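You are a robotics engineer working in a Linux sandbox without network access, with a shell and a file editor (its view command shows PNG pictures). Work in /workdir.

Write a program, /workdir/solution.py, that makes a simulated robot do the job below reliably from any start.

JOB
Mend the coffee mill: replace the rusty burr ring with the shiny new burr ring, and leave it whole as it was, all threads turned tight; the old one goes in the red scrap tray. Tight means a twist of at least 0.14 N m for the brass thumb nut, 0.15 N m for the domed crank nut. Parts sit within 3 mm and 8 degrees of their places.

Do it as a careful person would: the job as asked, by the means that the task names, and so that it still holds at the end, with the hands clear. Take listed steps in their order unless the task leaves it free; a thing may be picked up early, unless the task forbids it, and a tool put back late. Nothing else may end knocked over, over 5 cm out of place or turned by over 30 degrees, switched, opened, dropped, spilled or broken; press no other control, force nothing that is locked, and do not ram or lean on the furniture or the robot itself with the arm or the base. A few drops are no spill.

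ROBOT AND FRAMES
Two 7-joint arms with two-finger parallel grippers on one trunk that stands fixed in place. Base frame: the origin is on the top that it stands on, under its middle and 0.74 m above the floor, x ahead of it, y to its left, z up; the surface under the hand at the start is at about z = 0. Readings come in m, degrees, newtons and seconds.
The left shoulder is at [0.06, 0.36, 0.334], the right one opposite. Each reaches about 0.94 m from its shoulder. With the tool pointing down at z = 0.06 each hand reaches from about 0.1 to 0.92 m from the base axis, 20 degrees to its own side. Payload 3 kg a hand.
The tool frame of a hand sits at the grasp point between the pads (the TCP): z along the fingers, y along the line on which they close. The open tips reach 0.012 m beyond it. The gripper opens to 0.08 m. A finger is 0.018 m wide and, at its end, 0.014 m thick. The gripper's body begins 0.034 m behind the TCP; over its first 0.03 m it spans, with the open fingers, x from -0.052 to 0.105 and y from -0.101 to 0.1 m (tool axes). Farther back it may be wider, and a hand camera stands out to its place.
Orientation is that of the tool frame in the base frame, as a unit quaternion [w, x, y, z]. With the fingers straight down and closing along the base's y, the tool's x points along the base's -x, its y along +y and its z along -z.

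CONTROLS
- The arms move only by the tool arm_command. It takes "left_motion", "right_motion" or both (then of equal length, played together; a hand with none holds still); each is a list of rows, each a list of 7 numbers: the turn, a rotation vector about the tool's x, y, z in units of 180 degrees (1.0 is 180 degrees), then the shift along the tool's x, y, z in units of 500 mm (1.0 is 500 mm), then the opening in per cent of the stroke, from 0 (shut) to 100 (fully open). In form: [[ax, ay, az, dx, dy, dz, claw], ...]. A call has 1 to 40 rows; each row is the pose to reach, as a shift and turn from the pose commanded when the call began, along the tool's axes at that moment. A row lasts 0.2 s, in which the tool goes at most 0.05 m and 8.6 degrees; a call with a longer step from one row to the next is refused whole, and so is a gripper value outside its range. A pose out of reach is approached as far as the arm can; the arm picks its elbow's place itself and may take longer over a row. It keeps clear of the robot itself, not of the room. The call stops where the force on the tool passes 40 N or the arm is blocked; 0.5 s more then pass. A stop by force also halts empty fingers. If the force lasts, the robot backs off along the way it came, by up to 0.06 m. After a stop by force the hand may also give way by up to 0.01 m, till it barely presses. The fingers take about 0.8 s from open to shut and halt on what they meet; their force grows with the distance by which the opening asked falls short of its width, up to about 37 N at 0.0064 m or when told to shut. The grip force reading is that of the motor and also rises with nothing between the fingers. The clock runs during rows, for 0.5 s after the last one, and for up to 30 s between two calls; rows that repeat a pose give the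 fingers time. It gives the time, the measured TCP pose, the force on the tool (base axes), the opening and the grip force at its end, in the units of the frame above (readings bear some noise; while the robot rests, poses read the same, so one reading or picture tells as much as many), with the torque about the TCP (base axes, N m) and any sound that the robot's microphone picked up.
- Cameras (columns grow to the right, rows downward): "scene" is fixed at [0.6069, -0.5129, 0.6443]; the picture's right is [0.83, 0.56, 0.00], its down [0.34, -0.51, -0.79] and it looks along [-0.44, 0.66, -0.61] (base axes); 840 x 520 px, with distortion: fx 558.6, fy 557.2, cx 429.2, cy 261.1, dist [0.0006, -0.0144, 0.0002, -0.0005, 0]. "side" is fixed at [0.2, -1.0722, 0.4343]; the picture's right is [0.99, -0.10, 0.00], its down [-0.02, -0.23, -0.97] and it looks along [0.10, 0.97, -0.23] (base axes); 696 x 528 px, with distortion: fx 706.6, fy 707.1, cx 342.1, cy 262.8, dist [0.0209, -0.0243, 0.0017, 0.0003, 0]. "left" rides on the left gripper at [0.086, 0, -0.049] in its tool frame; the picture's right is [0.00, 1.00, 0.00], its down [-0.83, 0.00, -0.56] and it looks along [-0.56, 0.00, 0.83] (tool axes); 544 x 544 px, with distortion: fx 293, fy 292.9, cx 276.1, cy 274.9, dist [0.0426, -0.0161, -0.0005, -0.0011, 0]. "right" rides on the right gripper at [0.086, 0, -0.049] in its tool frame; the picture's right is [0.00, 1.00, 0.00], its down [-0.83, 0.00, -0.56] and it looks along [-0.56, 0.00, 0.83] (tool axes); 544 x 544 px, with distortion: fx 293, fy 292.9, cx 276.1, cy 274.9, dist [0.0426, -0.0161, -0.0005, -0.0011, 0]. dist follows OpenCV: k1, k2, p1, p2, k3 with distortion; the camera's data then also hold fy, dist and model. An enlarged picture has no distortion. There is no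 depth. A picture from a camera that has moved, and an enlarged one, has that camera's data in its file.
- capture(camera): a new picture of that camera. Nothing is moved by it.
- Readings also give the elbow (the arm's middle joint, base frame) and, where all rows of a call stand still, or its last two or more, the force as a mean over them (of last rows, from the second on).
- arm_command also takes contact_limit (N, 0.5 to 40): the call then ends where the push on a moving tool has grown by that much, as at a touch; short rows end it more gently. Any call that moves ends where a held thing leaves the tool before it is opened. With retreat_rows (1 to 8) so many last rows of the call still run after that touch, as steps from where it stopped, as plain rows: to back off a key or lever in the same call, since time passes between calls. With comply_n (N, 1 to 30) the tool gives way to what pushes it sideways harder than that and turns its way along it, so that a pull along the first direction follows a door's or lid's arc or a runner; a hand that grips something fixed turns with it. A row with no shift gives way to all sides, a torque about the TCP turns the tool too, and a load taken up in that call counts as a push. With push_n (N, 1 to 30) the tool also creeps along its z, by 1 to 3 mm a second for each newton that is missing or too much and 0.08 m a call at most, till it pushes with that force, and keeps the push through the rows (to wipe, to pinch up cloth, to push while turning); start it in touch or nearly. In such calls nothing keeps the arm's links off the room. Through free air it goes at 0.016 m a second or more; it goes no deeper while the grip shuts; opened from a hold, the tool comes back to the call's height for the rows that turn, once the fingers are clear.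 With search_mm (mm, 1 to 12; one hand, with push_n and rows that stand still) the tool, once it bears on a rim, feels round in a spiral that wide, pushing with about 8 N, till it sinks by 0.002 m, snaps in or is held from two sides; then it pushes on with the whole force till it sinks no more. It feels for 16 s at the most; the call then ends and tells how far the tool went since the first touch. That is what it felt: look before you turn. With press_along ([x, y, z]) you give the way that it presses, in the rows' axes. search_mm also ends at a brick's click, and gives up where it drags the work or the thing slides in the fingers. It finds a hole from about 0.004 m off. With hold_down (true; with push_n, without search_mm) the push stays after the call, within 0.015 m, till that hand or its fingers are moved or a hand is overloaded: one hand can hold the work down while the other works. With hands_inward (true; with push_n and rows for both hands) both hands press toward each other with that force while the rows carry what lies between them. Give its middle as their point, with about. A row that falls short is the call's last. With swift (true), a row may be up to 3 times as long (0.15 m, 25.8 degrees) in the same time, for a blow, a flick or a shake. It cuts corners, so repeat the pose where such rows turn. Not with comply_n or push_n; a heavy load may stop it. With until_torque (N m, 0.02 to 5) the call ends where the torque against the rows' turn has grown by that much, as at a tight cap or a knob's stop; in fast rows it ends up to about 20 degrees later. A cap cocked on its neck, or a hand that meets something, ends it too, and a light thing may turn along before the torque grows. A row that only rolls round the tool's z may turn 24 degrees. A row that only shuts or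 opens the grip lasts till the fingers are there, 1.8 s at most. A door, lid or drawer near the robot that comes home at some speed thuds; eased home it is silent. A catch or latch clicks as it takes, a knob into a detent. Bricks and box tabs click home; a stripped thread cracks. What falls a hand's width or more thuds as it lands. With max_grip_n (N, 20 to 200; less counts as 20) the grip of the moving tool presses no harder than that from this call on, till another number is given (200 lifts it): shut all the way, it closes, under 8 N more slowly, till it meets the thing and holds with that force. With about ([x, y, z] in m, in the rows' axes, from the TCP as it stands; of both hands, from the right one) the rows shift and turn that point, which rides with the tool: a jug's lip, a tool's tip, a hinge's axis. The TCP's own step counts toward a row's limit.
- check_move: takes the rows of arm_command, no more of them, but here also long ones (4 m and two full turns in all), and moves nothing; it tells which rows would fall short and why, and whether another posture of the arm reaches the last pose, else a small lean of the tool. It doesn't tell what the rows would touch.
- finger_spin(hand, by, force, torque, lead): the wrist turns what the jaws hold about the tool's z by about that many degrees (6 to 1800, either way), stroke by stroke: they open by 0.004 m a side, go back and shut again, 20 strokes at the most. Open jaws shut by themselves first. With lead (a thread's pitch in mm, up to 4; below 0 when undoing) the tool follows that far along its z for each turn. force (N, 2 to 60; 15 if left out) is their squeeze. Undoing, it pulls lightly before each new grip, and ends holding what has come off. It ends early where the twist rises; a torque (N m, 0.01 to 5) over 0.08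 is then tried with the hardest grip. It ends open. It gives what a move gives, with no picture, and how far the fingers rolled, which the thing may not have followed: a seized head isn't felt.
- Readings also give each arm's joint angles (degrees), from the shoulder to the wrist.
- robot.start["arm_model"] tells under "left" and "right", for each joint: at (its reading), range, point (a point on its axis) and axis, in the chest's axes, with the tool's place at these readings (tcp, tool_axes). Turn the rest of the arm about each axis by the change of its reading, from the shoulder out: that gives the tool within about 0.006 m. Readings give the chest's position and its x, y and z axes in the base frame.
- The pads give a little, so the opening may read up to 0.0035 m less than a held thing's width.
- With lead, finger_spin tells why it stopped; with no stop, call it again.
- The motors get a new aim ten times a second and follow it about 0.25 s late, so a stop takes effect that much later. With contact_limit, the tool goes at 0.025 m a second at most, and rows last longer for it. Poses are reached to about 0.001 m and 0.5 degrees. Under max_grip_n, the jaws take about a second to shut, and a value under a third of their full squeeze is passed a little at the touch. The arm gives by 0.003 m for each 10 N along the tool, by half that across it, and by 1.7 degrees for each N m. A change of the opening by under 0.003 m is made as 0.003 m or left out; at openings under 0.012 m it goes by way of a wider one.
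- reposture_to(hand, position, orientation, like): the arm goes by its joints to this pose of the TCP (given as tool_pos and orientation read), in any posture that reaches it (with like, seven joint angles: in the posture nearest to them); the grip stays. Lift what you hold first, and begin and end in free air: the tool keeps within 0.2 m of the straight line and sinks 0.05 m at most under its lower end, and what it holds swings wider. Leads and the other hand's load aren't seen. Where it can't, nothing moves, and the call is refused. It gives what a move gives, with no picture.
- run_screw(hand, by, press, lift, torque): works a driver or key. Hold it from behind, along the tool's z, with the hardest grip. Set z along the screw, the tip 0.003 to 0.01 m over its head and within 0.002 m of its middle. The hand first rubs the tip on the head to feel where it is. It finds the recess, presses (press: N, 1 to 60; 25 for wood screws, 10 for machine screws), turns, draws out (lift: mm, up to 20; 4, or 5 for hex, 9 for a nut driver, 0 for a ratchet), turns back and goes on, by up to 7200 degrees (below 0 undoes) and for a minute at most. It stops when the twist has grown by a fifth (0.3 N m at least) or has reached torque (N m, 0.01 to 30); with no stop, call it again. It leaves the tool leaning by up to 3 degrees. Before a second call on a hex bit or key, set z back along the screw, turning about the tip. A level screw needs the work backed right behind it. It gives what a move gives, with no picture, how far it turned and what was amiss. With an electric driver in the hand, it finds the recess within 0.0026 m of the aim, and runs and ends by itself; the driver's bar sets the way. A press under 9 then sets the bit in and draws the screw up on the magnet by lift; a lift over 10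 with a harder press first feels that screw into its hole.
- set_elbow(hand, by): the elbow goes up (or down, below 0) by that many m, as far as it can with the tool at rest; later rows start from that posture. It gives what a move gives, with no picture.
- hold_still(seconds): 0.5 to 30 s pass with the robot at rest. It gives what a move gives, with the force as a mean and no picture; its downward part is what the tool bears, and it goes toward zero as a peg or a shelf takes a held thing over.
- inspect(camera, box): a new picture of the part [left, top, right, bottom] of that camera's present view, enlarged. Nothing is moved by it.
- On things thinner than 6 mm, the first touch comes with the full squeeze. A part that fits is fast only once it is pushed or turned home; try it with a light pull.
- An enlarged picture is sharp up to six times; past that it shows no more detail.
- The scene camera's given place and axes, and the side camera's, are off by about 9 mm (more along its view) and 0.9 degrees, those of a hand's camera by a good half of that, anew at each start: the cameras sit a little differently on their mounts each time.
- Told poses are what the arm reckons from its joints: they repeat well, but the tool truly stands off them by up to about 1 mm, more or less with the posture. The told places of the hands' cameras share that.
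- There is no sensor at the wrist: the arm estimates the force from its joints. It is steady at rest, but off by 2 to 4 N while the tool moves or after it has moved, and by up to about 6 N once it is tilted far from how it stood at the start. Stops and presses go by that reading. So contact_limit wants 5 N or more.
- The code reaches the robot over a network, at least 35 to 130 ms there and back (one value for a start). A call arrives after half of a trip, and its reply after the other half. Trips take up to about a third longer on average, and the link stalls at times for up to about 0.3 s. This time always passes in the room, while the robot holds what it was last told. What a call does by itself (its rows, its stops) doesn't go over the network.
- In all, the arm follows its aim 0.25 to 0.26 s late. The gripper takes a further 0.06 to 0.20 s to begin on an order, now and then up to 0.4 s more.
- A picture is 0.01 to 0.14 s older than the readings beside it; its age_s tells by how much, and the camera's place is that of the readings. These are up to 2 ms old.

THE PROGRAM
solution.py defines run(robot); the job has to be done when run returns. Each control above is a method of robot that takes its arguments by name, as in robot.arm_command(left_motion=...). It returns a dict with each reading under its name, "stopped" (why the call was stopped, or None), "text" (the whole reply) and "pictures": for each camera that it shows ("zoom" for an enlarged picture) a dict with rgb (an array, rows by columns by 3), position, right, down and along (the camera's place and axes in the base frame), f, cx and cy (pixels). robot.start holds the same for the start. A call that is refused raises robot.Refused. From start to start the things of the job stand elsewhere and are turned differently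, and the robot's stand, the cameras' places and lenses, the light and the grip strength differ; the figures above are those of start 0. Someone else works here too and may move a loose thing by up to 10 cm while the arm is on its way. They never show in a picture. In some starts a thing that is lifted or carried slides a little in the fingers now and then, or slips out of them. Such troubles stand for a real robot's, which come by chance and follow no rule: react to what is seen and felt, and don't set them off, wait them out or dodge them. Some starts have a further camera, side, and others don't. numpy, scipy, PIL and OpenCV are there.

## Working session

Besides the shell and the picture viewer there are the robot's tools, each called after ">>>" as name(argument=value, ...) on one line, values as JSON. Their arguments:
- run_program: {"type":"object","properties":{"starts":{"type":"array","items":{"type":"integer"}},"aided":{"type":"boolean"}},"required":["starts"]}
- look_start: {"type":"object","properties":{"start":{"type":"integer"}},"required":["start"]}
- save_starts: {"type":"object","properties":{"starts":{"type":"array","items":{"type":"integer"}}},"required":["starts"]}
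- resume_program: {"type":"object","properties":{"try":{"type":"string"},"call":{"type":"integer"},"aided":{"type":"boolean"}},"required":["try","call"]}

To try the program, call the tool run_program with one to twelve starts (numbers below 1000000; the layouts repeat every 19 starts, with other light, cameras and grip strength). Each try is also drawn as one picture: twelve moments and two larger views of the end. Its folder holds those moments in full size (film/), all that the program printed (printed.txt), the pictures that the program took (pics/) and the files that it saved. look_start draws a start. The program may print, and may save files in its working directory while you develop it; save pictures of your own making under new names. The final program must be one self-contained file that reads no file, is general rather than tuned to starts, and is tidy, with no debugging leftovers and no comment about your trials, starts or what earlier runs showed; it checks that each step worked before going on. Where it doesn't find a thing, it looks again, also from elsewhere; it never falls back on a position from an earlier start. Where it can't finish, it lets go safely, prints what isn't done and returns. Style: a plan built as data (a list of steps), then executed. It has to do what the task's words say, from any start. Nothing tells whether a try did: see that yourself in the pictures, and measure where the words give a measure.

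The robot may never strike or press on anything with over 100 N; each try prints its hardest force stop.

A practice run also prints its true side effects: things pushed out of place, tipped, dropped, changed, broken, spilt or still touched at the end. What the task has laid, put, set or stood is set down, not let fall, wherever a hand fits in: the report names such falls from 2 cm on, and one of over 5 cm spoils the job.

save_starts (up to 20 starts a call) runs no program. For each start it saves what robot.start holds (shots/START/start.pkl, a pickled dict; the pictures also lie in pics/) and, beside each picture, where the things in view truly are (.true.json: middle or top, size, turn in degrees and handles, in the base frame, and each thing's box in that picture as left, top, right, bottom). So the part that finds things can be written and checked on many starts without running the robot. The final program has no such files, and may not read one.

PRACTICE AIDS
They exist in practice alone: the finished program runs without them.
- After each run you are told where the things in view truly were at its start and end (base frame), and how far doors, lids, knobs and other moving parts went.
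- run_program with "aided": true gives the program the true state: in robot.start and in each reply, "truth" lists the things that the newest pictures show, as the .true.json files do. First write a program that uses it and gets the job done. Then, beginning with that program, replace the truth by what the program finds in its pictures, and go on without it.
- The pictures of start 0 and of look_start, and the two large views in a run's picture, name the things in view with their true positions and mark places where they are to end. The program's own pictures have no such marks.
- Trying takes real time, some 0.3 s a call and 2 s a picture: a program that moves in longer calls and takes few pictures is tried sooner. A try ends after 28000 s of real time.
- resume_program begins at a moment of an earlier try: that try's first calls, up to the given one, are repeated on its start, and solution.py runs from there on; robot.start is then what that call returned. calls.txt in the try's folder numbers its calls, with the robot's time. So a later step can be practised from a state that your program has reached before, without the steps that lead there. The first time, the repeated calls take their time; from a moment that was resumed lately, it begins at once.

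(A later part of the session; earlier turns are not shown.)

```bash
cd /workdir; cat dev/a9_mender.py; cat dev/dbg.py; cat dev/mock.py; cat dev/vlib.py
```

```text
# ---------------------------------------------------------------- handling the parts

SIDE_LOOKS = ((0, 60), (0.02, -60), (0.3, 0))
STROKE_GAP = 0.009
ARM_GIVE = 1.7  # degrees for each N m
CRANK_LEAD = 7.0  # degrees against the way in which the domed nut drags the crank


def upright(pose):
    return pose.tilt > 170


def table_options(place, spins, grips, looking=True):
    """Ways to a part that stands, or is to stand, at a place on the table; the choice is (spin, grip, looks)."""
    options = []
    for spin, grip in product(spins, grips):
        down = place.spun(spin) @ grip.hold
        top, hover = down.at_height(TRAVEL_HEIGHT), down.raised(HOVER)
        for drawback, side in SIDE_LOOKS if looking and upright(down) else [(0, 0)]:
            looks = [hover.spun(side)] * bool(side) + [hover]
            options.append((drawback + 0.8 * (not grip.fits), [top.spun(side), *looks, down, top], (spin, grip, looks)))
    return options


class Mender(Worker):
    """Takes parts off the mill and puts them back. Each action goes on from whatever state the part is in."""

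    def mill_options(self, part, grips, undoing):
        """Ways to a part's seat; the choice is (spin, grip, looks, sweep of a stroke)."""
        mill, thread, options = self.scene.mill.pose, part.kind.thread, []
        turns = [(spin, 0) for spin in part.kind.spins]
        if thread:
            turns = [(low, high - low) if undoing else (high, low - high) for low, high in thread.sectors]
        widest = max(abs(sweep) for _, sweep in turns) or 1
        for (spin, sweep), grip in product(turns, grips):
            down = mill @ part.seat.spun(spin) @ grip.hold
            top = down.at_height(TRAVEL_HEIGHT)
            over = top.shifted(-mill.R @ part.seat.p * [1, 1, 0])
            for drawback, side in SIDE_LOOKS if upright(down) else [(0, 0)]:
                looks = [over.spun(side)] * bool(side) + [over]
                options.append((drawback + 0.9 * bool(sweep) * (1 - abs(sweep) / widest),
                                [*looks, top, down, down.spun(sweep)], (spin, grip, looks, sweep)))
        return options

    def go_to_seat(self, part, grips, undoing):
        """Measures the mill and goes over a part's seat. Gives the seat as it is to be met, the grip and the sweep."""
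        mill = self.scene.mill
        if not mill.known:
            self.find(mill)
        spin, grip, looks, sweep = self.begin(self.mill_options(part, grips, undoing), grips[0].width, [mill]).choice
        self.measure(mill, looks)
        return mill.pose @ part.seat.spun(spin), grip, sweep

    # ---- the fingers

    def close_on(self, part, grip, pose):
        """Goes down round a part that has this pose and shuts the fingers on it."""
        arm, down = self.arm, pose @ grip.hold
        opening = grip.width + (STROKE_GAP if part.fitted and part.kind.thread else 0.018)
        arm.insist(arm.go(down.at_height(max(arm.aim.p[2], down.p[2])), opening))
        arm.insist(arm.go(down.raised(min(HOVER, arm.aim.p[2] - down.p[2]))))
        arm.insist(arm.go(down, shift=0.005, rest=1, contact_limit=12))
        arm.insist(arm.grip(0))
        if abs(arm.width - grip.width) > 0.003:
            (self.scene.mill if part.fitted else part).known = False
            raise Trouble(f'the fingers missed the {part.name}')

    def take_up(self, part, grip, pose):
        """Notes that the part, which has this pose, is now in the fingers."""
        inside = self.arm.pose.inv() @ pose
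        inside = Pose(inside.p * [1, 0, 1], grip.hold.inv().R)
        part.fitted, part.pose, self.load = False, None, Load(part, grip, inside, None)
        self.load = self.load._replace(seen=self.seen_in_fingers(Pose(0 * UP)))

    def seen_in_fingers(self, guess):
        """How a picture shows the held part displaced, in the tool's frame."""
        part, _, inside, _ = self.load
        view = self.look_at(part, self.arm.pose @ inside)
        pose, _ = match([view], part.kind.shape.placed(inside), view.tool @ guess, IN_FINGERS, 0.003, self.scene.bulk())
        return view.tool.inv() @ pose

    def check_load(self):
        """Allows for a slide of the part in the fingers."""
        part, grip, inside, seen = self.load
        self.seen_in_fingers(seen)
        if abs(self.arm.width - grip.width) > 0.003:
            raise Trouble(f'the {part.name} is not held as it was')

    def lower(self, goal):
        """Goes down slowly, a little past the goal; tells whether the goal was reached."""
        arm = self.arm
        arm.go(goal.raised(-0.0007), shift=0.0018, rest=1, contact_limit=9)
        if arm.stopped and arm.pose.p[2] > goal.p[2] + 0.0015 and arm.force[2] < 7:
            arm.go(goal.raised(-0.0007), shift=0.0018, rest=1, contact_limit=12)
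        return arm.pose.p[2] < goal.p[2] + 0.0015

    def let_go(self, gap=0.014):
        part, grip, inside, _ = self.load
        pose, self.load = self.arm.pose @ inside, None
        part.pose, part.known = standing(pose.p, pose.yaw), True
        self.arm.grip(grip.width + gap)

    # ---- threads

    def stroke(self, nut, now, start, steps):
        """Rows that open the fingers, go back to start, shut, and turn the nut by these steps along its thread."""
        gap, begin = nut.kind.grips[0].width + STROKE_GAP, start.raised(nut.rise)
        rows = [(pose, gap) for pose in [now] + between(now, begin, ROW_SHIFT, ROW_ROLL)] + [(begin, 0)]
        for angle, step in zip(np.cumsum(steps), steps):
            nut.rise = float(np.clip(nut.rise + PITCH * step / 360, 0, THREAD_LENGTH))
            rows.append((start.spun(angle).raised(nut.rise), 0))
        return rows

    def spin(self, nut, start, sweep, turns):
        """Turns a free-running nut, stroke by stroke, and ends holding it."""
        arm, count = self.arm, int(np.ceil(abs(sweep) / ROW_ROLL))
        strokes, per_call = int(round(360 * turns / abs(sweep))), MAX_ROWS // (2 * count + 3)
        for first in range(0, strokes, per_call):
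            rows = []
            for _ in range(min(per_call, strokes - first)):
                rows += self.stroke(nut, rows[-1][0] if rows else arm.aim, start, [sweep / count] * count + [0])
            arm.insist(arm.play(rows))
            if abs(arm.width - nut.kind.grips[0].width) > 0.003:
                raise Trouble(f'the fingers lost the {nut.name}')

    def unscrew(self, nut, start, sweep):
        """Undoes a nut till a light pull lifts it."""
        arm = self.arm
        for turns in [(THREAD_LENGTH - nut.rise) / PITCH + 0.7] + [0.75] * 4:
            self.spin(nut, start, sweep, turns)
            held = arm.aim
            arm.insist(arm.go(held.raised(0.004), shift=0.001, rest=2))
            if arm.sag > -0.002 and arm.force[2] > -7:
                return arm.insist(arm.go(held, rest=1))
            arm.insist(arm.go(held, shift=0.002))
        raise Trouble(f'the {nut.name} does not come off')

    def twist(self, nut, start, angle):
        """Tightens by one stroke that ends slowly, and gives the twist (N m) that lets off as the fingers open."""
        arm = self.arm
        arm.insist(arm.play(self.stroke(nut, arm.aim, start, -angle * np.array([0.42, 0.26, 0.14, 0.08, 0.05, 0.05]))))
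        torque, yaw = arm.torque[2], arm.pose.yaw
        arm.insist(arm.grip(nut.kind.grips[0].width + STROKE_GAP))
        return (torque - arm.torque[2] + wrap(yaw - arm.pose.yaw) / ARM_GIVE) / 2

    def screw_down(self, nut, start, sweep):
        """Runs a nut down its thread and tightens it till the fingers slip on it."""
        self.spin(nut, start, sweep, max(nut.rise / PITCH - 0.55, 0))
        turned, twists = 0, []
        while turned < 900 and len(twists) < 5:
            angle = 24 if twists else min(abs(sweep), 48)
            twist = self.twist(nut, start, angle)
            turned, twists = turned + angle, twists + [twist] if twist > 0.09 else []
            if len(twists) > 1 and np.mean(twists[-2:]) > nut.kind.thread.twist + 0.01:
                return
        raise Trouble(f'the {nut.name} does not get tight')

    # ---- taking and placing

    def take_off(self, part):
        arm = self.arm
        seat, grip, sweep = self.go_to_seat(part, [grip for grip in part.kind.grips if grip.fits], True)
        self.close_on(part, grip, seat.raised(part.rise))
        if part.kind.thread:
            self.unscrew(part, seat @ grip.hold, sweep)
        self.take_up(part, grip, seat.spun(sweep).raised(part.rise))
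        arm.insist(arm.go(arm.aim.raised(0.016), shift=0.002, contact_limit=14))
        arm.insist(arm.go((seat @ grip.hold).raised(part.kind.entry + 0.01), shift=0.008))

    def usable_grips(self, part):
        """The grips in which a part can be brought to its seat."""
        scene = self.scene
        return [grip for grip in part.kind.grips if grip.fits and self.planner.routes(
            self.mill_options(part, [grip], False), hand_balls(grip.width), scene.bulk(part), scene.bulk(part, scene.mill))]

    def pick_up(self, part, grips):
        if not part.known:
            self.find(part)
        spin, grip, looks = self.begin(table_options(part.pose, part.kind.spins, grips), grips[0].width + 0.018, [part]).choice
        self.arm.insist(self.arm.grip(grip.width + 0.018))
        self.measure(part, looks)
        self.close_on(part, grip, part.pose.spun(spin))
        self.take_up(part, grip, part.pose.spun(spin))
        self.arm.insist(self.arm.go(self.arm.aim.raised(0.03), shift=0.01))

    def free_places(self, part):
        """Places on the bare table, handy for the arm and away from other things, best first."""
        scene, cells = self.scene, np.dstack([PLAN_GRID, np.full(self.bare.shape, 0.015)])[::3, ::3]
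        room = cv2.distanceTransform(self.bare.astype(np.uint8), cv2.DIST_L2, 5)[::3, ::3] * CELL
        room = np.minimum(room, (self.planner.body + self.planner.own_pedestal).distance(cells) - 0.06)
        for thing in scene.things.values():
            if thing.pose and not thing.fitted:
                margin = 0.05 if thing is scene.mill or thing.kind is RING_KIND else 0.01
                room = np.minimum(room, thing.kind.shape.placed(thing.pose).distance(cells) - margin)
        hopper = scene.things['hopper']
        for kept in self.free_places(hopper)[:1] if hopper.fitted and part is not hopper else []:
            room = np.minimum(room, np.linalg.norm(cells - kept, axis=2) - hopper.radius - 0.01)
        reach = np.linalg.norm((cells - self.arm.chain.shoulder)[..., :2], axis=2)
        merit = (np.minimum(room - part.radius, 0.04) - 0.4 * np.maximum(np.abs(reach - 0.52) - 0.15, 0) -
                 0.03 * np.linalg.norm(cells - scene.mill.pose.p, axis=2) - (room < part.radius))
        places = []
        while len(places) < 8 and merit.max() > -0.5:
            places.append(cells[np.unravel_index(merit.argmax(), merit.shape)] * [1, 1, 0])
            merit[np.linalg.norm(cells - places[-1], axis=2) < 0.05] = -1
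        return places

    def set_down(self, options):
        """Stands the held part at the best of some (drawback, path, place) options."""
        arm, part = self.arm, self.load.part
        place = self.begin(options, self.load.grip.width + 0.014).choice
        self.check_load()
        goal = place @ self.load.inside.inv()
        arm.insist(arm.go(goal.at_height(arm.aim.p[2])))
        arm.insist(arm.go(goal.raised(HOVER)))
        arm.insist(arm.go(goal.raised(0.012), shift=0.005, contact_limit=10))
        if not self.lower(goal) and arm.pose.p[2] > goal.p[2] + 0.008:
            raise Trouble(f'something is in the way under the {part.name}')
        self.let_go()
        part.pose = part.pose.at_height(place.p[2])
        self.measure(part, [arm.aim.raised(HOVER)])

    def placings(self, places, drawback=0.0):
        """Options for standing the held part with its middle at one of these points."""
        part, options = self.load.part, []
        for (rank, point), yaw in product(enumerate(places), range(0, 360, 30)):
            place = standing(point - turn('z', yaw) @ part.middle * [1, 1, 0], yaw)
            down = place @ self.load.inside.inv()
            handy = abs(wrap(down.yaw + 180 - bearing(point - self.arm.chain.shoulder) - 30))
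            options.append((drawback + 0.05 * rank + 0.001 * handy, [down.at_height(TRAVEL_HEIGHT), down.raised(0.003)], place))
        return options

    def park(self):
        """Stands the held part on the table where it can be taken again in a grip that fits the mill."""
        part, grip = self.load.part, self.load.grip
        options = self.placings(self.free_places(part))
        if not grip.fits:
            things, grips = self.scene.bulk(), [grip for grip in part.kind.grips if grip.fits]
            options = [option for option in options if self.planner.routes(
                table_options(option[2], part.kind.spins, grips), hand_balls(grips[0].width + 0.018), things, things)]
        self.set_down(options)

    def insert(self, part):
        """Lowers the held part onto its seat, or a nut onto the start of its thread."""
        arm = self.arm
        seat, _, sweep = self.go_to_seat(part, [self.load.grip], False)
        self.check_load()
        rise = THREAD_LENGTH if part.kind.thread else 0
        goal = seat.raised(rise) @ self.load.inside.inv()
        arm.insist(arm.go(goal.at_height(arm.aim.p[2])))
        arm.insist(arm.go(goal.raised(part.kind.entry - rise), shift=0.02))
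        offsets = [0 * UP] + [0.0009 * heading(way) for way in range(0, 360, 60)] + [0.0018 * heading(way) for way in range(15, 360, 30)]
        for offset in offsets:
            arm.insist(arm.go(goal.shifted(offset).at_height(arm.aim.p[2])))
            if self.lower(goal.shifted(offset)):
                part.rise = rise
                return seat.shifted(offset), sweep
            arm.insist(arm.go(arm.pose.raised(0.003), shift=0.002))
        raise Trouble(f'the {part.name} does not go home')

    def confirm(self, part):
        """Makes sure by a picture that a part sits in its place on the mill."""
        arm, scene, mill = self.arm, self.scene, self.scene.mill
        self.rise()
        arm.go(arm.aim.shifted((mill.pose.p - arm.aim.p) * [1, 1, 0] * upright(arm.aim)), rest=1)
        view = self.look_at(mill)
        mill.pose, _ = self.best_match(mill, [view], [mill.pose], 0.006)
        freedom = np.array([0.001, 0.001, 0.004, 0.05, 0.05, 0.2 * bool(part.kind.period)])
        pose, support = match([view], part.kind.shape, scene.pose(part), freedom, 0.004, scene.shape(mill, part).placed(mill.pose))
        return scene.pose(part).inv() @ pose

    # ---- the steps of the plan

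    def lay_aside(self, part):
        if part.fitted:
            self.take_off(part)
        if self.load:
            self.park()
        elif not part.known:
            self.find(part)

    def scrap(self, part):
        tray = self.scene.tray
        if part.fitted:
            self.take_off(part)
        elif not self.load:
< truncated lines 288-298 >
                if self.load:
                    self.park()
                usable = self.usable_grips(part)
                self.pick_up(part, usable + [grip for grip in part.kind.grips if not grip.fits])
            seat, sweep = self.insert(part)
            if part.kind is CRANK_KIND:
                arm.insist(arm.go(arm.aim.spun(CRANK_LEAD), rest=1))
            self.let_go(STROKE_GAP if part.kind.thread else 0.016)
            part.fitted = True
        elif part.kind.thread:
            seat, grip, sweep = self.go_to_seat(part, part.kind.grips, False)
            self.close_on(part, grip, seat.raised(part.rise))
        if part.kind.thread:
            start = seat @ part.kind.grips[0].hold
            arm.insist(arm.go(start.raised(part.rise)))
            self.screw_down(part, start, sweep)
            arm.insist(arm.go(start))
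        self.confirm(part)

    def recover(self):
        """After a trouble: finds out whether the fingers still hold their load, and gets the hand up."""
        arm, load = self.arm, self.load
        if load:
            arm.grip(0)
            if abs(arm.width - load.grip.width) > 0.003:
                self.let_go()
                load.part.pose, load.part.known = load.part.pose.at_height(0), False
        else:
            arm.grip(arm.width + STROKE_GAP)
        arm.go(arm.aim.at_height(max(arm.aim.p[2], TRAVEL_HEIGHT)), shift=0.01)


# ---------------------------------------------------------------- the plan

PLAN = [
    ('find the things', Mender.survey, None),
    ('take off the', Mender.lay_aside, 'domed nut'),
    ('take off the', Mender.lay_aside, 'crank'),
    ('take off the', Mender.lay_aside, 'first thumb nut'),
    ('take off the', Mender.lay_aside, 'second thumb nut'),
    ('take off the', Mender.lay_aside, 'hopper'),
    ('scrap the', Mender.scrap, 'rusty burr ring'),
    ('fit the', Mender.refit, 'new burr ring'),
    ('fit the', Mender.refit, 'hopper'),
    ('screw on the', Mender.refit, 'first thumb nut'),
    ('screw on the', Mender.refit, 'second thumb nut'),
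    ('fit the', Mender.refit, 'crank'),
    ('screw on the', Mender.refit, 'domed nut'),
]
ATTEMPTS = 4


def run(robot):
    mender = Mender(robot)
    for index, (words, action, name) in enumerate(PLAN):
        for _ in range(ATTEMPTS):
            try:
                action(mender, *[mender.scene.things[name]] if name else [])
                break
            except Trouble as trouble:
                print(f'{words} {name or ""}: {trouble}')
                mender.recover()
        else:
            print('Not done:', '; '.join(f'{words} {name or ""}' for words, _, name in PLAN[index:]))
            return
    print('The mill is mended.')


# ---- debugging wrappers (development only)
import builtins,traceback,pickle,time,functools
_print=builtins.print
def log(*a):
    with open('log.txt','a') as f: _print(*a,file=f)
def print(*a): _print(*a); log('PRINT',*a)
_S=dict(calls=0,t=0,truth={},views=[],depth=0,robot=None,mender=None)
def _p(P): return 'None' if P is None else f'({P.p[0]:.4f},{P.p[1]:.4f},{P.p[2]:.4f}|{P.yaw:.1f},{P.tilt:.1f})'
def _d(P): return f'{(P.p*1000).round(1)}{np.degrees(rotvec(P.R)).round(1)}'
_SH={'coffee mill box':'box','shiny new burr ring':'new','rusty burr ring':'rusty','copper hopper':'hopper','mill crank':'crank','brass thumb nut':'thumb','domed crank nut':'dome','red scrap tray':'tray','leaflet':'leaf'}
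class Spy:
    def __init__(s,r): s._r=r; s.start=r.start; s.Refused=r.Refused
    def __getattr__(s,n):
        f=getattr(s._r,n)
        def g(**k):
            try: r=f(**k)
            except s.Refused as e: log('  REFUSED',n,str(e)[:200]); raise
            _S['calls']+=1; _S['t']=r.get('time',_S['t'])
            if n=='check_move':
                if 'fall short' in r['text']: log('  CHECK',r['text'][:260].replace('\n',' '))
                return r
            ex=' | '.join(l for l in r['text'].split('\n') if not l.startswith(('left_','right_','chest','time','head','stops so far'))).split('joints allow')[0]
            if n!='inspect':
                m=k.get('right_motion',[])
                log(f"    #{_S['calls']} t{_S['t']} {n[:3]}{len(m)} p{np.round(r['right_tool_pos'],4).tolist()} F{r['right_ft_force']} Tz{r['right_wrist_torque'][2]} w{r['right_gripper_width']} J{np.round(r['right_joint angles']).astype(int).tolist()}",r['stopped'] or '',ex[:200] if len(ex)>12 else '')
            ch=[]; seen={}
            for x in r.get('truth',[]):
                if x['name'] in _SH:
                    nm=_SH[x['name']]; seen.setdefault(nm,[]).append((x.get('centre'),x.get('yaw'),x.get('tilt')))
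            for nm,v in seen.items():
                if _S['truth'].get(nm)!=v: ch.append(f'{nm}{v}'); _S['truth'][nm]=v
            if ch: log('        T',' '.join(ch))
            return r
        return g
def _wrap(cls,name,pre=None,post=None):
    f=getattr(cls,name)
    @functools.wraps(f)
    def g(s,*a,**k):
        nm=' '.join(x.name for x in a if isinstance(x,Thing))
        if pre: log(f'  {name} {nm}',pre(s,*a,**k) if callable(pre) else '')
        t0=time.process_time(); r=f(s,*a,**k)
        if post: log(f'  ={name} {nm}',post(s,r,*a,**k))
        return r
    setattr(cls,name,g); return g
_look=Arm.look
def look(s,*a,**k):
    v=_look(s,*a,**k); v.no=_S['calls']; _S['views'].append(dict(no=v.no,width=s.width,mount=(s.mount.p,s.mount.R),truth=dict(_S['truth']))); return v
Arm.look=look
_match=match; _M=[]
def match(views,shape,pose,freedom,reach,others=Shape(),mount_play=np.zeros(6)):
    r=_match(views,shape,pose,freedom,reach,others,mount_play); _S['last']=([v.no for v in views],round(r[1],2)); return r
def _state():
    m=_S['mender']; return {n:dict(fitted=t.fitted,rise=t.rise,known=t.known,pose=t.pose and (t.pose.p,t.pose.R)) for n,t in m.scene.things.items()}
def _rec(kind,thing,pose,**k):
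    m=_S['mender']; _M.append(dict(kind=kind,name=thing.name,views=_S['last'][0],support=_S['last'][1],pose=(pose.p,pose.R),state=_state(),load=m.load and (m.load.part.name,m.load.inside.p,m.load.inside.R),**k))
    return ''
_wrap(Worker,'best_match',post=lambda s,r,t,*a:_rec('best',t,r[0])+f"{_p(r[0])} {_S['last']} was {_p(t.pose)}")
_wrap(Worker,'guesses',post=lambda s,r,t:[_p(x) for x in r])
_wrap(Worker,'calibrate',True,post=lambda s,r:f"{_p(s.scene.mill.pose)} {_d(NOMINAL_MOUNT.inv()@s.arm.mount)} {_S['last']}")
_wrap(Worker,'travel',lambda s,r:f'merit {r.merit:.2f} to {_p(r.path[0])} end {_p(r.path[-1])} q{np.degrees(r.posture).round()}')
_wrap(Mender,'seen_in_fingers',post=lambda s,r,g:_rec('hand',s.load.part,r)+f"{s.load.part.name} {_d(r)} {_S['last']}"+(f' slide {_d(r@s.load.seen.inv())}' if s.load.seen else f' inside {(s.load.inside.p*1000).round(1)}'))
_wrap(Mender,'twist',post=lambda s,r,n,st,a:f'{a} -> {r:.3f}')
_wrap(Mender,'lower',post=lambda s,r,g:f'{r} err {((s.arm.pose.p-g.p)*1000).round(1)} F{s.arm.force} {s.load.part.name}')
_wrap(Mender,'confirm',post=lambda s,r,p:f"{_d(r) if isinstance(r,Pose) else r} {_S['last']}")
for _n in ('take_off','pick_up','park','insert','unscrew','screw_down','find','recover'): _wrap(Mender,_n,True)
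def _step(f):
    def g(m,*a):
        _S['mender']=m; log(f"STEP {f.__name__} {a[0].name if a else ''} call {_S['calls']} t{_S['t']}")
        return f(m,*a)
    return g
PLAN=[(w,_step(f),n) for w,f,n in PLAN]
_run=run
def run(robot):
    try: _run(Spy(robot))
    except Exception: print('EXC',traceback.format_exc()[-700:])
    log('END',_S['t'],_S['calls']); pickle.dump(dict(views=_S['views'],matches=_M),open('dbg.pkl','wb'))
import sys,json,glob,pickle,time,os
os.environ['OMP_NUM_THREADS']='1'; os.environ['OPENBLAS_NUM_THREADS']='1'
exec(open('/workdir/dev/vlib.py').read())
def layout(s):
    T={}
    for f in glob.glob(f'/workdir/shots/{s}/pics/*.true.json'):
        for t in json.load(open(f))['things']: T.setdefault(t['name'],t)
    return {'coffee mill':tpose(T['coffee mill box']),'scrap tray':tpose(T['scrap']),'leaflet':tpose(T['leaflet'])@Pose((0,-0.0965,0)),'new burr ring':tpose(T['shiny new burr ring'])}
class Mock:
    class Refused(Exception): pass
    def __init__(s,n):
        s.start=pickle.load(open(f'/workdir/shots/{n}/start.pkl','rb')); s.st=dict(s.start); s.t=0; s.W=0.02; s.pics=0
        s.K={h:Chain(s.start,h) for h in('left','right')}; s.q={h:np.radians(s.start[h+'_joint angles'])[None] for h in s.K}
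        s.aim={h:Pose(*[x[0] for x in s.K[h].forward(s.q[h])[:2]]) for h in s.K}; s.minslack=99
    def reply(s,h,stop=None):
        P=s.aim[h]; x,y,z,w=Rotation.from_matrix(P.R).as_quat(); s.st.update({h+'_tool_pos':P.p,h+'_orientation':[w,x,y,z],h+'_joint angles':np.degrees(s.q[h][0]),'stopped':None,'text':stop or ''}); return s.st
    def arm_command(s,contact_limit=None,**k):
        (key,rows),=k.items(); h=key[:-7]; a=s.aim[h]; assert 1<=len(rows)<=40
        for r in rows:
            P=a.nudged(np.r_[np.array(r[3:6])*.5,np.array(r[:3])*np.pi]); d=s.aim[h].inv()@P
            assert np.linalg.norm(d.p)<=0.05 and s.aim[h].angle_to(P)<=(24 if np.abs(np.r_[d.p[:2],d.R[:2,2]]).max()<1e-6 else 8.6),(d.p,s.aim[h].angle_to(P))
            q,ok=s.K[h].solve(P,s.q[h],15)
            if not ok[0]: print('     OUT OF REACH',P.p.round(3),round(P.yaw),np.degrees(s.q[h]).round()); return s.reply(h,'out of reach')
            s.q[h]=q; s.aim[h]=P; s.t+=0.2; s.st[h+'_gripper_width']=r[6]*0.0008 or s.W
        s.t+=0.6; return s.reply(h)
    def check_move(s,**k): return {'text':''}
    def reposture_to(s,hand,position,orientation,like):
        w,x,y,z=orientation; s.aim[hand]=Pose(position,Rotation.from_quat([x,y,z,w]).as_matrix()); s.q[hand]=np.radians(like)[None]; s.t+=3.5; return s.reply(hand)
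    def inspect(s,camera,box):
        assert min(box)>=0 and max(box)<=544; s.pics+=1
        c=s.aim['right']@NOMINAL_MOUNT
        return {'pictures':{'zoom':dict(rgb=np.full((544,544,3),150,np.uint8),f=293,cx=272,cy=272,position=c.p,right=c.R[:,0],down=c.R[:,1],along=c.R[:,2])}}
def trial(n,L,verbose=False):
    R=Mock(n); g=globals(); merits=[]; rooms=[]
    g['match']=lambda views,shape,pose,*a,**k:(pose,0.7)
    Worker.guesses=lambda s,t:[L[t.name]]
    Worker.best_match=lambda s,t,v,gs,r:(gs[0],0.7)
    def close_on(s,part,grip,pose): R.W=grip.width; return _close(s,part,grip,pose)
    def travel(s,route):
        merits.append((round(float(route.merit),2),cur[0]))
        if verbose: print('    ',cur[0],round(route.merit,2),route.path[-1].p.round(3),round(route.path[-1].yaw),np.degrees(route.posture).round())
        return _travel(s,route)
    def swing(s,goal,j):
        if s.side=='right': rooms.append((round(float(M.planner.swing_room(s.joints,j,M.balls(),M.scene.bulk())),3),cur[0]))
        return _swing(s,goal,j)
    Mender.close_on=close_on; Worker.travel=travel; Arm.swing=swing
    Mender.twist=lambda s,nut,st,a:(_twist(s,nut,st,a),0.2*(nut.rise==0))[1]
    M=Mender(R); cur=['']; t0=time.time()
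    for words,action,name in PLAN:
        cur[0]=f'{words.split()[0]} {name}'
        try: action(M,*[M.scene.things[name]] if name else [])
        except Trouble as e: print('FAIL',n,cur[0],e); break
        if not name: M.bare&=(PLAN_GRID[...,0]<0.67)&(PLAN_GRID[...,1]>-0.52)
    print(n,f'sim {R.t:.0f}s cpu {time.time()-t0:.0f}s pics {R.pics} swings {len(merits)}',sorted(merits)[:3],min(rooms),flush=True); return M
_close=Mender.close_on; _travel=Worker.travel; _twist=Mender.twist; _swing=Arm.swing
if __name__=='__main__':
    for n in map(int,sys.argv[1].split(',')): trial(n,layout(n),len(sys.argv)>2)
import glob,json,pickle,time,os
for _f in sorted(glob.glob('/workdir/dev/a[0-9]_*.py')): exec(compile(open(_f).read(),_f,'exec'))
def load_views(f,tags=None):
    out=[]
    for v in pickle.load(open(f,'rb')):
        if tags and v['tag'] not in tags: continue
        p=dict(v['pic'])
        if 'dist' in p:
            p['rgb']=cv2.undistort(p['rgb'],np.array([[p['f'],0,p['cx']],[0,p['fy'],p['cy']],[0,0,1]]),np.array(p['dist']))
        w=View(p,v['width'],NOMINAL_MOUNT); w.tag=v['tag']; w.truth=v.get('truth',[]); out.append(w)
    return out
def png_view(f,width,mount=NOMINAL_MOUNT):
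    p=json.load(open(f.replace('.png','.json'))); p['rgb']=cv2.imread(f)[...,::-1].copy()
    if 'dist' in p: p['rgb']=cv2.undistort(p['rgb'],np.array([[p['f'],0,p['cx']],[0,p['fy'],p['cy']],[0,0,1]]),np.array(p['dist']))
    return View(p,width,mount)
def overlay(view,shapes,scale=1.5,gamma=0.7):
    im=cv2.resize((255*(view.image/255)**gamma).astype(np.uint8)[...,::-1],None,fx=scale,fy=scale,interpolation=cv2.INTER_CUBIC).copy()
    allS=sum(shapes,Shape())
    for s in shapes:
        pts,_=view.outline(s,allS,spacing=4)
        for u in view.pixels(pts): cv2.circle(im,(int(round(((u[0]+.5)*scale-.5)*16)),int(round(((u[1]+.5)*scale-.5)*16))),12,(0,255,0),-1,cv2.LINE_AA,4)
    return im
def sheet(ims,cols,f='/tmp/m.png'):
    ims=list(ims)+[np.zeros_like(ims[0])]*(-len(ims)%cols)
    cv2.imwrite(f,np.vstack([np.hstack(ims[i:i+cols]) for i in range(0,len(ims),cols)]))
def ortho(view,pose,half,n=700,grid=0.005,gamma=0.7):
    g=(np.arange(n)-n/2)*2*half/n; X,Y=np.meshgrid(g,-g); P=pose.out(np.stack([X,Y,0*X],-1))
    im=cv2.remap((255*(view.image/255)**gamma).astype(np.uint8)[...,::-1],view.pixels(P).astype(np.float32),None,cv2.INTER_CUBIC).copy()
    k=int(half/grid)
    for i in range(-k,k+1):
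        u=int(round(n/2+i*grid*n/2/half))
        for j in range(-k,k+1): cv2.circle(im,(u,int(round(n/2+j*grid*n/2/half))),2 if i*j==0 else 1,(0,255,0),-1)
        if i%2==0: cv2.putText(im,f'{i*grid*1000:.0f}',(u-8,12),0,0.4,(255,255,0),1)
    return im
def mill_truth(views):
    for v in views:
        for t in v.truth:
            if t['name']=='coffee mill box': return standing(vec(*t['centre'][:2]),t['yaw'])
def mdesc(m):
    d=NOMINAL_MOUNT.inv()@m; return f'{(d.p*1000).round(2)} {np.degrees(rotvec(d.R)).round(2)}'
def whole():
    return BOX+HOPPER.placed(standing(0.09*UP,45))+THUMB_NUT.at(*STUDS[0][:2],0.095)+THUMB_NUT.at(*STUDS[1][:2],0.095)+CRANK.at(0,0,0.147)+DOME_NUT.at(0,0,0.161)
def truth_of(run):
    T={}
    for v in pickle.load(open(f'{run}/views.pkl','rb')):
        for t in v['truth']: T[t['name']]=t
    s=run.split('start')[1]
    for f in glob.glob(f'/workdir/shots/{s}/pics/*.true.json'):
        for t in json.load(open(f))['things']: T.setdefault(t['name'],t)
    return T
def tpose(t): return standing(vec(*(t.get('centre') or t['top'])[:2]),t['yaw'])
def load_run(run):
    D=pickle.load(open(f'{run}/dbg.pkl','rb')); V={v['no']:v for v in D['views']}
    def view(no):
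        v=V[no]; w=png_view(sorted(glob.glob(f'{run}/pics/*_zoom.png'),key=lambda f:int(f.split('/')[-1].split('_')[0]))[list(V).index(no)],v['width'],Pose(*v['mount'])); w.truth=v['truth']; w.no=no; return w
    return D,view
def scene_of(m):
    S=Scene()
    for n,t in m['state'].items():
        x=S.things[n]; x.fitted,x.rise,x.known=t['fitted'],t['rise'],t['known']; x.pose=t['pose'] and Pose(*t['pose'])
    return S
```

```bash
cd /workdir; sed -n 225,260p dev/a9_mender.py; ls runs; ls runs/030*; cat dev/slides.py dev/tw.py dev/x_lib.py; df -h /workdir /tmp
```

```text
        """Options for standing the held part with its middle at one of these points."""
        part, options = self.load.part, []
        for (rank, point), yaw in product(enumerate(places), range(0, 360, 30)):
            place = standing(point - turn('z', yaw) @ part.middle * [1, 1, 0], yaw)
            down = place @ self.load.inside.inv()
            handy = abs(wrap(down.yaw + 180 - bearing(point - self.arm.chain.shoulder) - 30))
            options.append((drawback + 0.05 * rank + 0.001 * handy, [down.at_height(TRAVEL_HEIGHT), down.raised(0.003)], place))
        return options

    def park(self):
        """Stands the held part on the table where it can be taken again in a grip that fits the mill."""
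        part, grip = self.load.part, self.load.grip
        options = self.placings(self.free_places(part))
        if not grip.fits:
            things, grips = self.scene.bulk(), [grip for grip in part.kind.grips if grip.fits]
            options = [option for option in options if self.planner.routes(
                table_options(option[2], part.kind.spins, grips), hand_balls(grips[0].width + 0.018), things, things)]
        self.set_down(options)

    def insert(self, part):
        """Lowers the held part onto its seat, or a nut onto the start of its thread."""
        arm = self.arm
        seat, _, sweep = self.go_to_seat(part, [self.load.grip], False)
        self.check_load()
        rise = THREAD_LENGTH if part.kind.thread else 0
        goal = seat.raised(rise) @ self.load.inside.inv()
        arm.insist(arm.go(goal.at_height(arm.aim.p[2])))
        arm.insist(arm.go(goal.raised(part.kind.entry - rise), shift=0.02))
        offsets = [0 * UP] + [0.0009 * heading(way) for way in range(0, 360, 60)] + [0.0018 * heading(way) for way in range(15, 360, 30)]
        for offset in offsets:
            arm.insist(arm.go(goal.shifted(offset).at_height(arm.aim.p[2])))
            if self.lower(goal.shifted(offset)):
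                part.rise = rise
                return seat.shifted(offset), sweep
            arm.insist(arm.go(arm.pose.raised(0.003), shift=0.002))
        raise Trouble(f'the {part.name} does not go home')
002_start9
003_start3
004_start3
005_start3
006_start0
008_start3
009_start3
010_start3
011_start3
012_start3
013_start3
014_start3
015_start3
016_start10
016_start11
016_start12
016_start15
017_start10
017_start11
017_start12
017_start15
018_start1
019_start3
020_start3
021_start3
022_start3
023_start3
024_start3
025_start3
026_start3
027_start3
028_start3
029_start0
029_start1
029_start11
029_start2
029_start4
029_start5
029_start6
029_start7
029_start8
029_start9
030_start0
030_start1
030_start2
030_start3
030_start4
030_start7
030_start8
030_start9
031_start0
031_start1
031_start2
031_start7
032_start0
032_start2
032_start7
033_start1
034_start1
runs/030_start0:
calls.txt
dbg.pkl
film
film.png
log.txt
pics
printed.txt
solution.py

runs/030_start1:
calls.txt
dbg.pkl
film
film.png
log.txt
pics
printed.txt
solution.py

runs/030_start2:
calls.txt
dbg.pkl
film
film.png
log.txt
pics
printed.txt
solution.py

runs/030_start3:
calls.txt
dbg.pkl
film
film.png
log.txt
pics
printed.txt
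solution.py

runs/030_start4:
calls.txt
dbg.pkl
film
film.png
log.txt
pics
printed.txt
solution.py

runs/030_start7:
calls.txt
dbg.pkl
film
film.png
log.txt
pics
printed.txt
solution.py

runs/030_start8:
calls.txt
dbg.pkl
film
film.png
log.txt
pics
printed.txt
solution.py

runs/030_start9:
calls.txt
dbg.pkl
film
film.png
log.txt
pics
printed.txt
solution.py
import re,sys,ast,numpy as np
NM={'domed nut':'dome','crank':'crank','first thumb nut':'thumb','second thumb nut':'thumb','hopper':'hopper','rusty burr ring':'rusty','new burr ring':'new'}
for run in sys.argv[1:]:
    T={};p=None;held=None;ref=None;last=None;call=''
    L=open(run+'/log.txt').read().split('\n')
    for i,l in enumerate(L):
        m=re.match(r'    #(\d+) t(\S+) (\S+) p(\[.*?\]) F.*? w([\d.]+) ',l)
        if m: p=np.array(eval(m[4])); w=float(m[5]); call=m[1]+' t'+m[2]+' '+m[3]
        if l.startswith('        T'):
            for nm,v in re.findall(r'(\w+)(\[\(.*?\)\])',l): T[nm]=eval(v)
        m2=re.match(r'  =seen_in_fingers  (.*?) \[.*inside',l)
        if m2: held=NM[m2[1]]; ref=None; w0=w
        if held and m and abs(w-w0)>0.003: held=None
        if held and p is not None and (l.startswith('        T') or m2) and not L[i+1].startswith('        T') and held in T:
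            c,yaw,tilt=min(T[held],key=lambda x:np.linalg.norm(np.array(x[0])-p)); d=np.array(c)-p; cur=np.array([np.hypot(*d[:2])*1000,d[2]*1000,tilt or 0])
            if ref is None: ref=cur
            if (np.abs(cur-ref)>[1.9,1.6,2.5]).any(): print(run[-7:],call,held,ref.round(1),'->',cur.round(1),'w',w); ref=cur
import re,sys,numpy as np
for run in sys.argv[1:]:
    L=open(run+'/log.txt').read().split('\n'); T={}; Tz=[]; out=[]; p=None; prev=None; box0=None
    for l in L:
        m=re.match(r'    #(\d+) t(\S+) (\S+) p(\[.*?\]) F.*? Tz(\S+) ',l)
        if m: p=np.array(eval(m[4])); Tz.append(float(m[5]))
        if l.startswith('        T'):
            for nm,v in re.findall(r'(\w+)(\[\(.*?\)\])',l): T[nm]=eval(v)
        if l.startswith('  screw_down'): out.append('\n  '+l[13:19]+':'); prev=None; box0=T['box'][0][1]
        m=re.match(r'  =twist (.*) (\d+)\S* -> (\S+)',l)
        if m:
            k='dome' if 'dome' in m[1] else 'thumb'; c,yaw,_=min(T[k],key=lambda x:np.linalg.norm(np.array(x[0])-p)); yaw-=T['box'][0][1]
            d=Tz[-2]-Tz[-1]; turned='?' if prev is None else f'{(prev-yaw+180)%360-180:.0f}'; prev=yaw
            out.append(f"{turned}/{m[2]}:{d*100:.0f},{(2*float(m[3])-d)*100:.0f}")
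        if l.startswith('  =confirm') and 'nut' in l: out.append(f"box{T['box'][0][1]-box0:+.0f}")
    print(run[-7:],' '.join(out))

# ---- experiment helpers
import json,builtins,traceback,time,pickle
def print(*a):
    with open('log.txt','a') as f: builtins.print(*a,file=f)
def run(robot):
    try: main(robot)
    except Exception: print(traceback.format_exc()[-900:]); builtins.print('EXC')
MODEL={'arm_model': {'left': {'at': [-18.2, -23.7, -0.48, 140.03, -0.21, 63.66, -18.55], 'range': [[-164.0, 164.0], [-99.0, 99.0], [-164.0, 164.0], [6.0, 174.0], [-164.0, 164.0], [-33.0, 179.0], [-209.0, 119.0]], 'point': [[0.06, 0.36, 0.0], [0.06, 0.36, 0.0], [-0.0607, 0.3203, 0.2894], [0.0109, 0.3446, 0.3225], [0.3718, 0.4659, 0.2262], [0.3718, 0.4659, 0.2262], [0.4552, 0.4939, 0.1192]], 'axis': [[0.0, 0.0, -1.0], [-0.3123, 0.95, 0.0], [0.3818, 0.1255, -0.9157], [-0.3195, 0.9476, -0.0033], [-0.8497, -0.285, 0.4436], [-0.318, 0.9481, -0.0001], [-0.0002, 0.0, 1.0]], 'tcp': [0.4553, 0.4939, 0.0192], 'tool_axes': [[-1.0, 0.0001, -0.0002], [0.0001, 1.0, 0.0], [0.0002, 0.0, -1.0]]}, 'right': {'at': [25.69, 13.66, 5.26, 88.35, -1.26, 78.06, 31.08], 'range': [[-164.0, 164.0], [-99.0, 99.0], [-164.0, 164.0], [6.0, 174.0], [-164.0, 164.0], [-33.0, 179.0], [-209.0, 119.0]], 'point': [[0.06, -0.36, 0.0], [0.06, -0.36, 0.0], [0.1273, -0.3276, 0.3071], [0.1959, -0.2862, 0.2877], [0.5333, -0.0851, 0.2888], [0.5333, -0.0851, 0.2888], [0.6086, -0.0397, 0.1818]], 'axis': [[0.0, 0.0, 1.0], [-0.4336, 0.9011, 0.0], [0.2128, 0.1024, 0.9717], [-0.5121, 0.8587, 0.0217], [0.8379, 0.5049, -0.2072], [-0.5161, 0.8565, 0.0001], [-0.0003, 0.0, -1.0]], 'tcp': [0.6086, -0.0397, 0.0818], 'tool_axes': [[-1.0, 0.0002, 0.0003], [0.0002, 1.0, 0.0], [-0.0003, 0.0, -1.0]]}}, 'chest axes': [[1.0, 0.0, 0.0], [0.0, 1.0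, 0.0], [0.0, 0.0, 1.0]], 'chest position': [0.0001, 0.0004, 0.3341]}
class Resumed:
    def __init__(s,robot):
        s._r=robot; s.start=dict(robot.start if 'right_tool_pos' in robot.start else robot.hold_still(seconds=0.5))
        if 'arm_model' not in s.start: s.start.update(MODEL)
        s.Refused=robot.Refused
    def __getattr__(s,n): return getattr(s._r,n)
def extra(r):
    return ' | '.join(l for l in r['text'].split('\n') if not l.startswith(('left_','right_','chest','time','head','stops so far'))).split('joints allow')[0]
def show(A,tag='',*names):
    e=np.degrees(rotvec(A.pose.R@A.aim.R.T))
    print(f"{tag} t{A.reply['time']} p{A.pose.p.round(4)} err{((A.pose.p-A.aim.p)*1000).round(1)} {e.round(1)} F{A.force} T{A.torque} w{A.width} J{np.degrees(A.joints).round().astype(int).tolist()}",A.reply['stopped'] or '',extra(A.reply)[:300])
    tr(A.reply,*names)
def tr(r,*names):
    for x in r.get('truth',[]):
        if any(n in x['name'] for n in names): print('   T',x['name'],x.get('centre'),x.get('yaw'),x.get('tilt'),x.get('foot_top_z'))
def zoom(A,X=None,half=105):
    if X is None: u=(276,410)
    else:
        d=A.pose.into(X)-[0.086,0,-0.049]; z=d@[-0.5639,0,0.8259]
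        u=(276+293*d[1]/z,275+293*(d@[-0.8259,0,-0.5639])/z)
    u=np.clip(u,half,544-half)
    return A.robot.inspect(camera=A.side,box=[int(u[0]-half),int(u[1]-half),int(u[0]+half),int(u[1]+half)])
def best_posture(K,path,leaf,width=0.04,other=(0.06,0.36,0.334)):
    other=np.array(other)
    Q,ok=K.solve(path[0],K.seeds(path[0]),40); Q=Q[ok]
    if not len(Q): return None
    Q0=Q.copy(); slack=np.full(len(Q),999.); clear=np.full(len(Q),1.)
    hb,hr=hand_balls(width)
    for g in path:
        Q,ok=K.solve(g,Q,10); slack=np.minimum(slack,np.where(ok,K.slack(Q),-1))
        B=K.balls(Q); 
        d=np.minimum.reduce([trunk_distance(B),pedestal_distance(B,other),leaflet_distance(B,leaf),B[...,2]])-LINK_RADII
        d2=pedestal_distance(B[:,5:],K.shoulder)-LINK_RADII[5:]
        P=g.out(hb); h=(np.minimum.reduce([trunk_distance(P),pedestal_distance(P,other),pedestal_distance(P,K.shoulder),leaflet_distance(P,leaf)])-hr).min()
        clear=np.minimum(clear,np.minimum(np.minimum(d.min(1),d2.min(1)),h))
    sc=np.minimum(slack/15,1)*1+np.minimum(clear/0.04,1)-0.002*np.abs(np.degrees(Q0[:,2]))-0.001*np.abs(np.degrees(Q0[:,4]))-5*(slack<1)-5*(clear<0)
    i=sc.argmax(); return Q0[i],round(slack[i]),round(clear[i]*1000)
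def visit(A,path,leaf,tag='visit'):
    q,s,c=best_posture(A.chain,path,leaf); A.swing(path[0],q); show(A,f'{tag} slack{s} clear{c} q{np.degrees(q).round()}')
    print('   reaches',A.reaches(path[1:]))
Filesystem      Size  Used Avail Use% Mounted on
/dev/vda        252G  2.4G   79G   3% /
/dev/vda        252G  2.4G   79G   3% /
```

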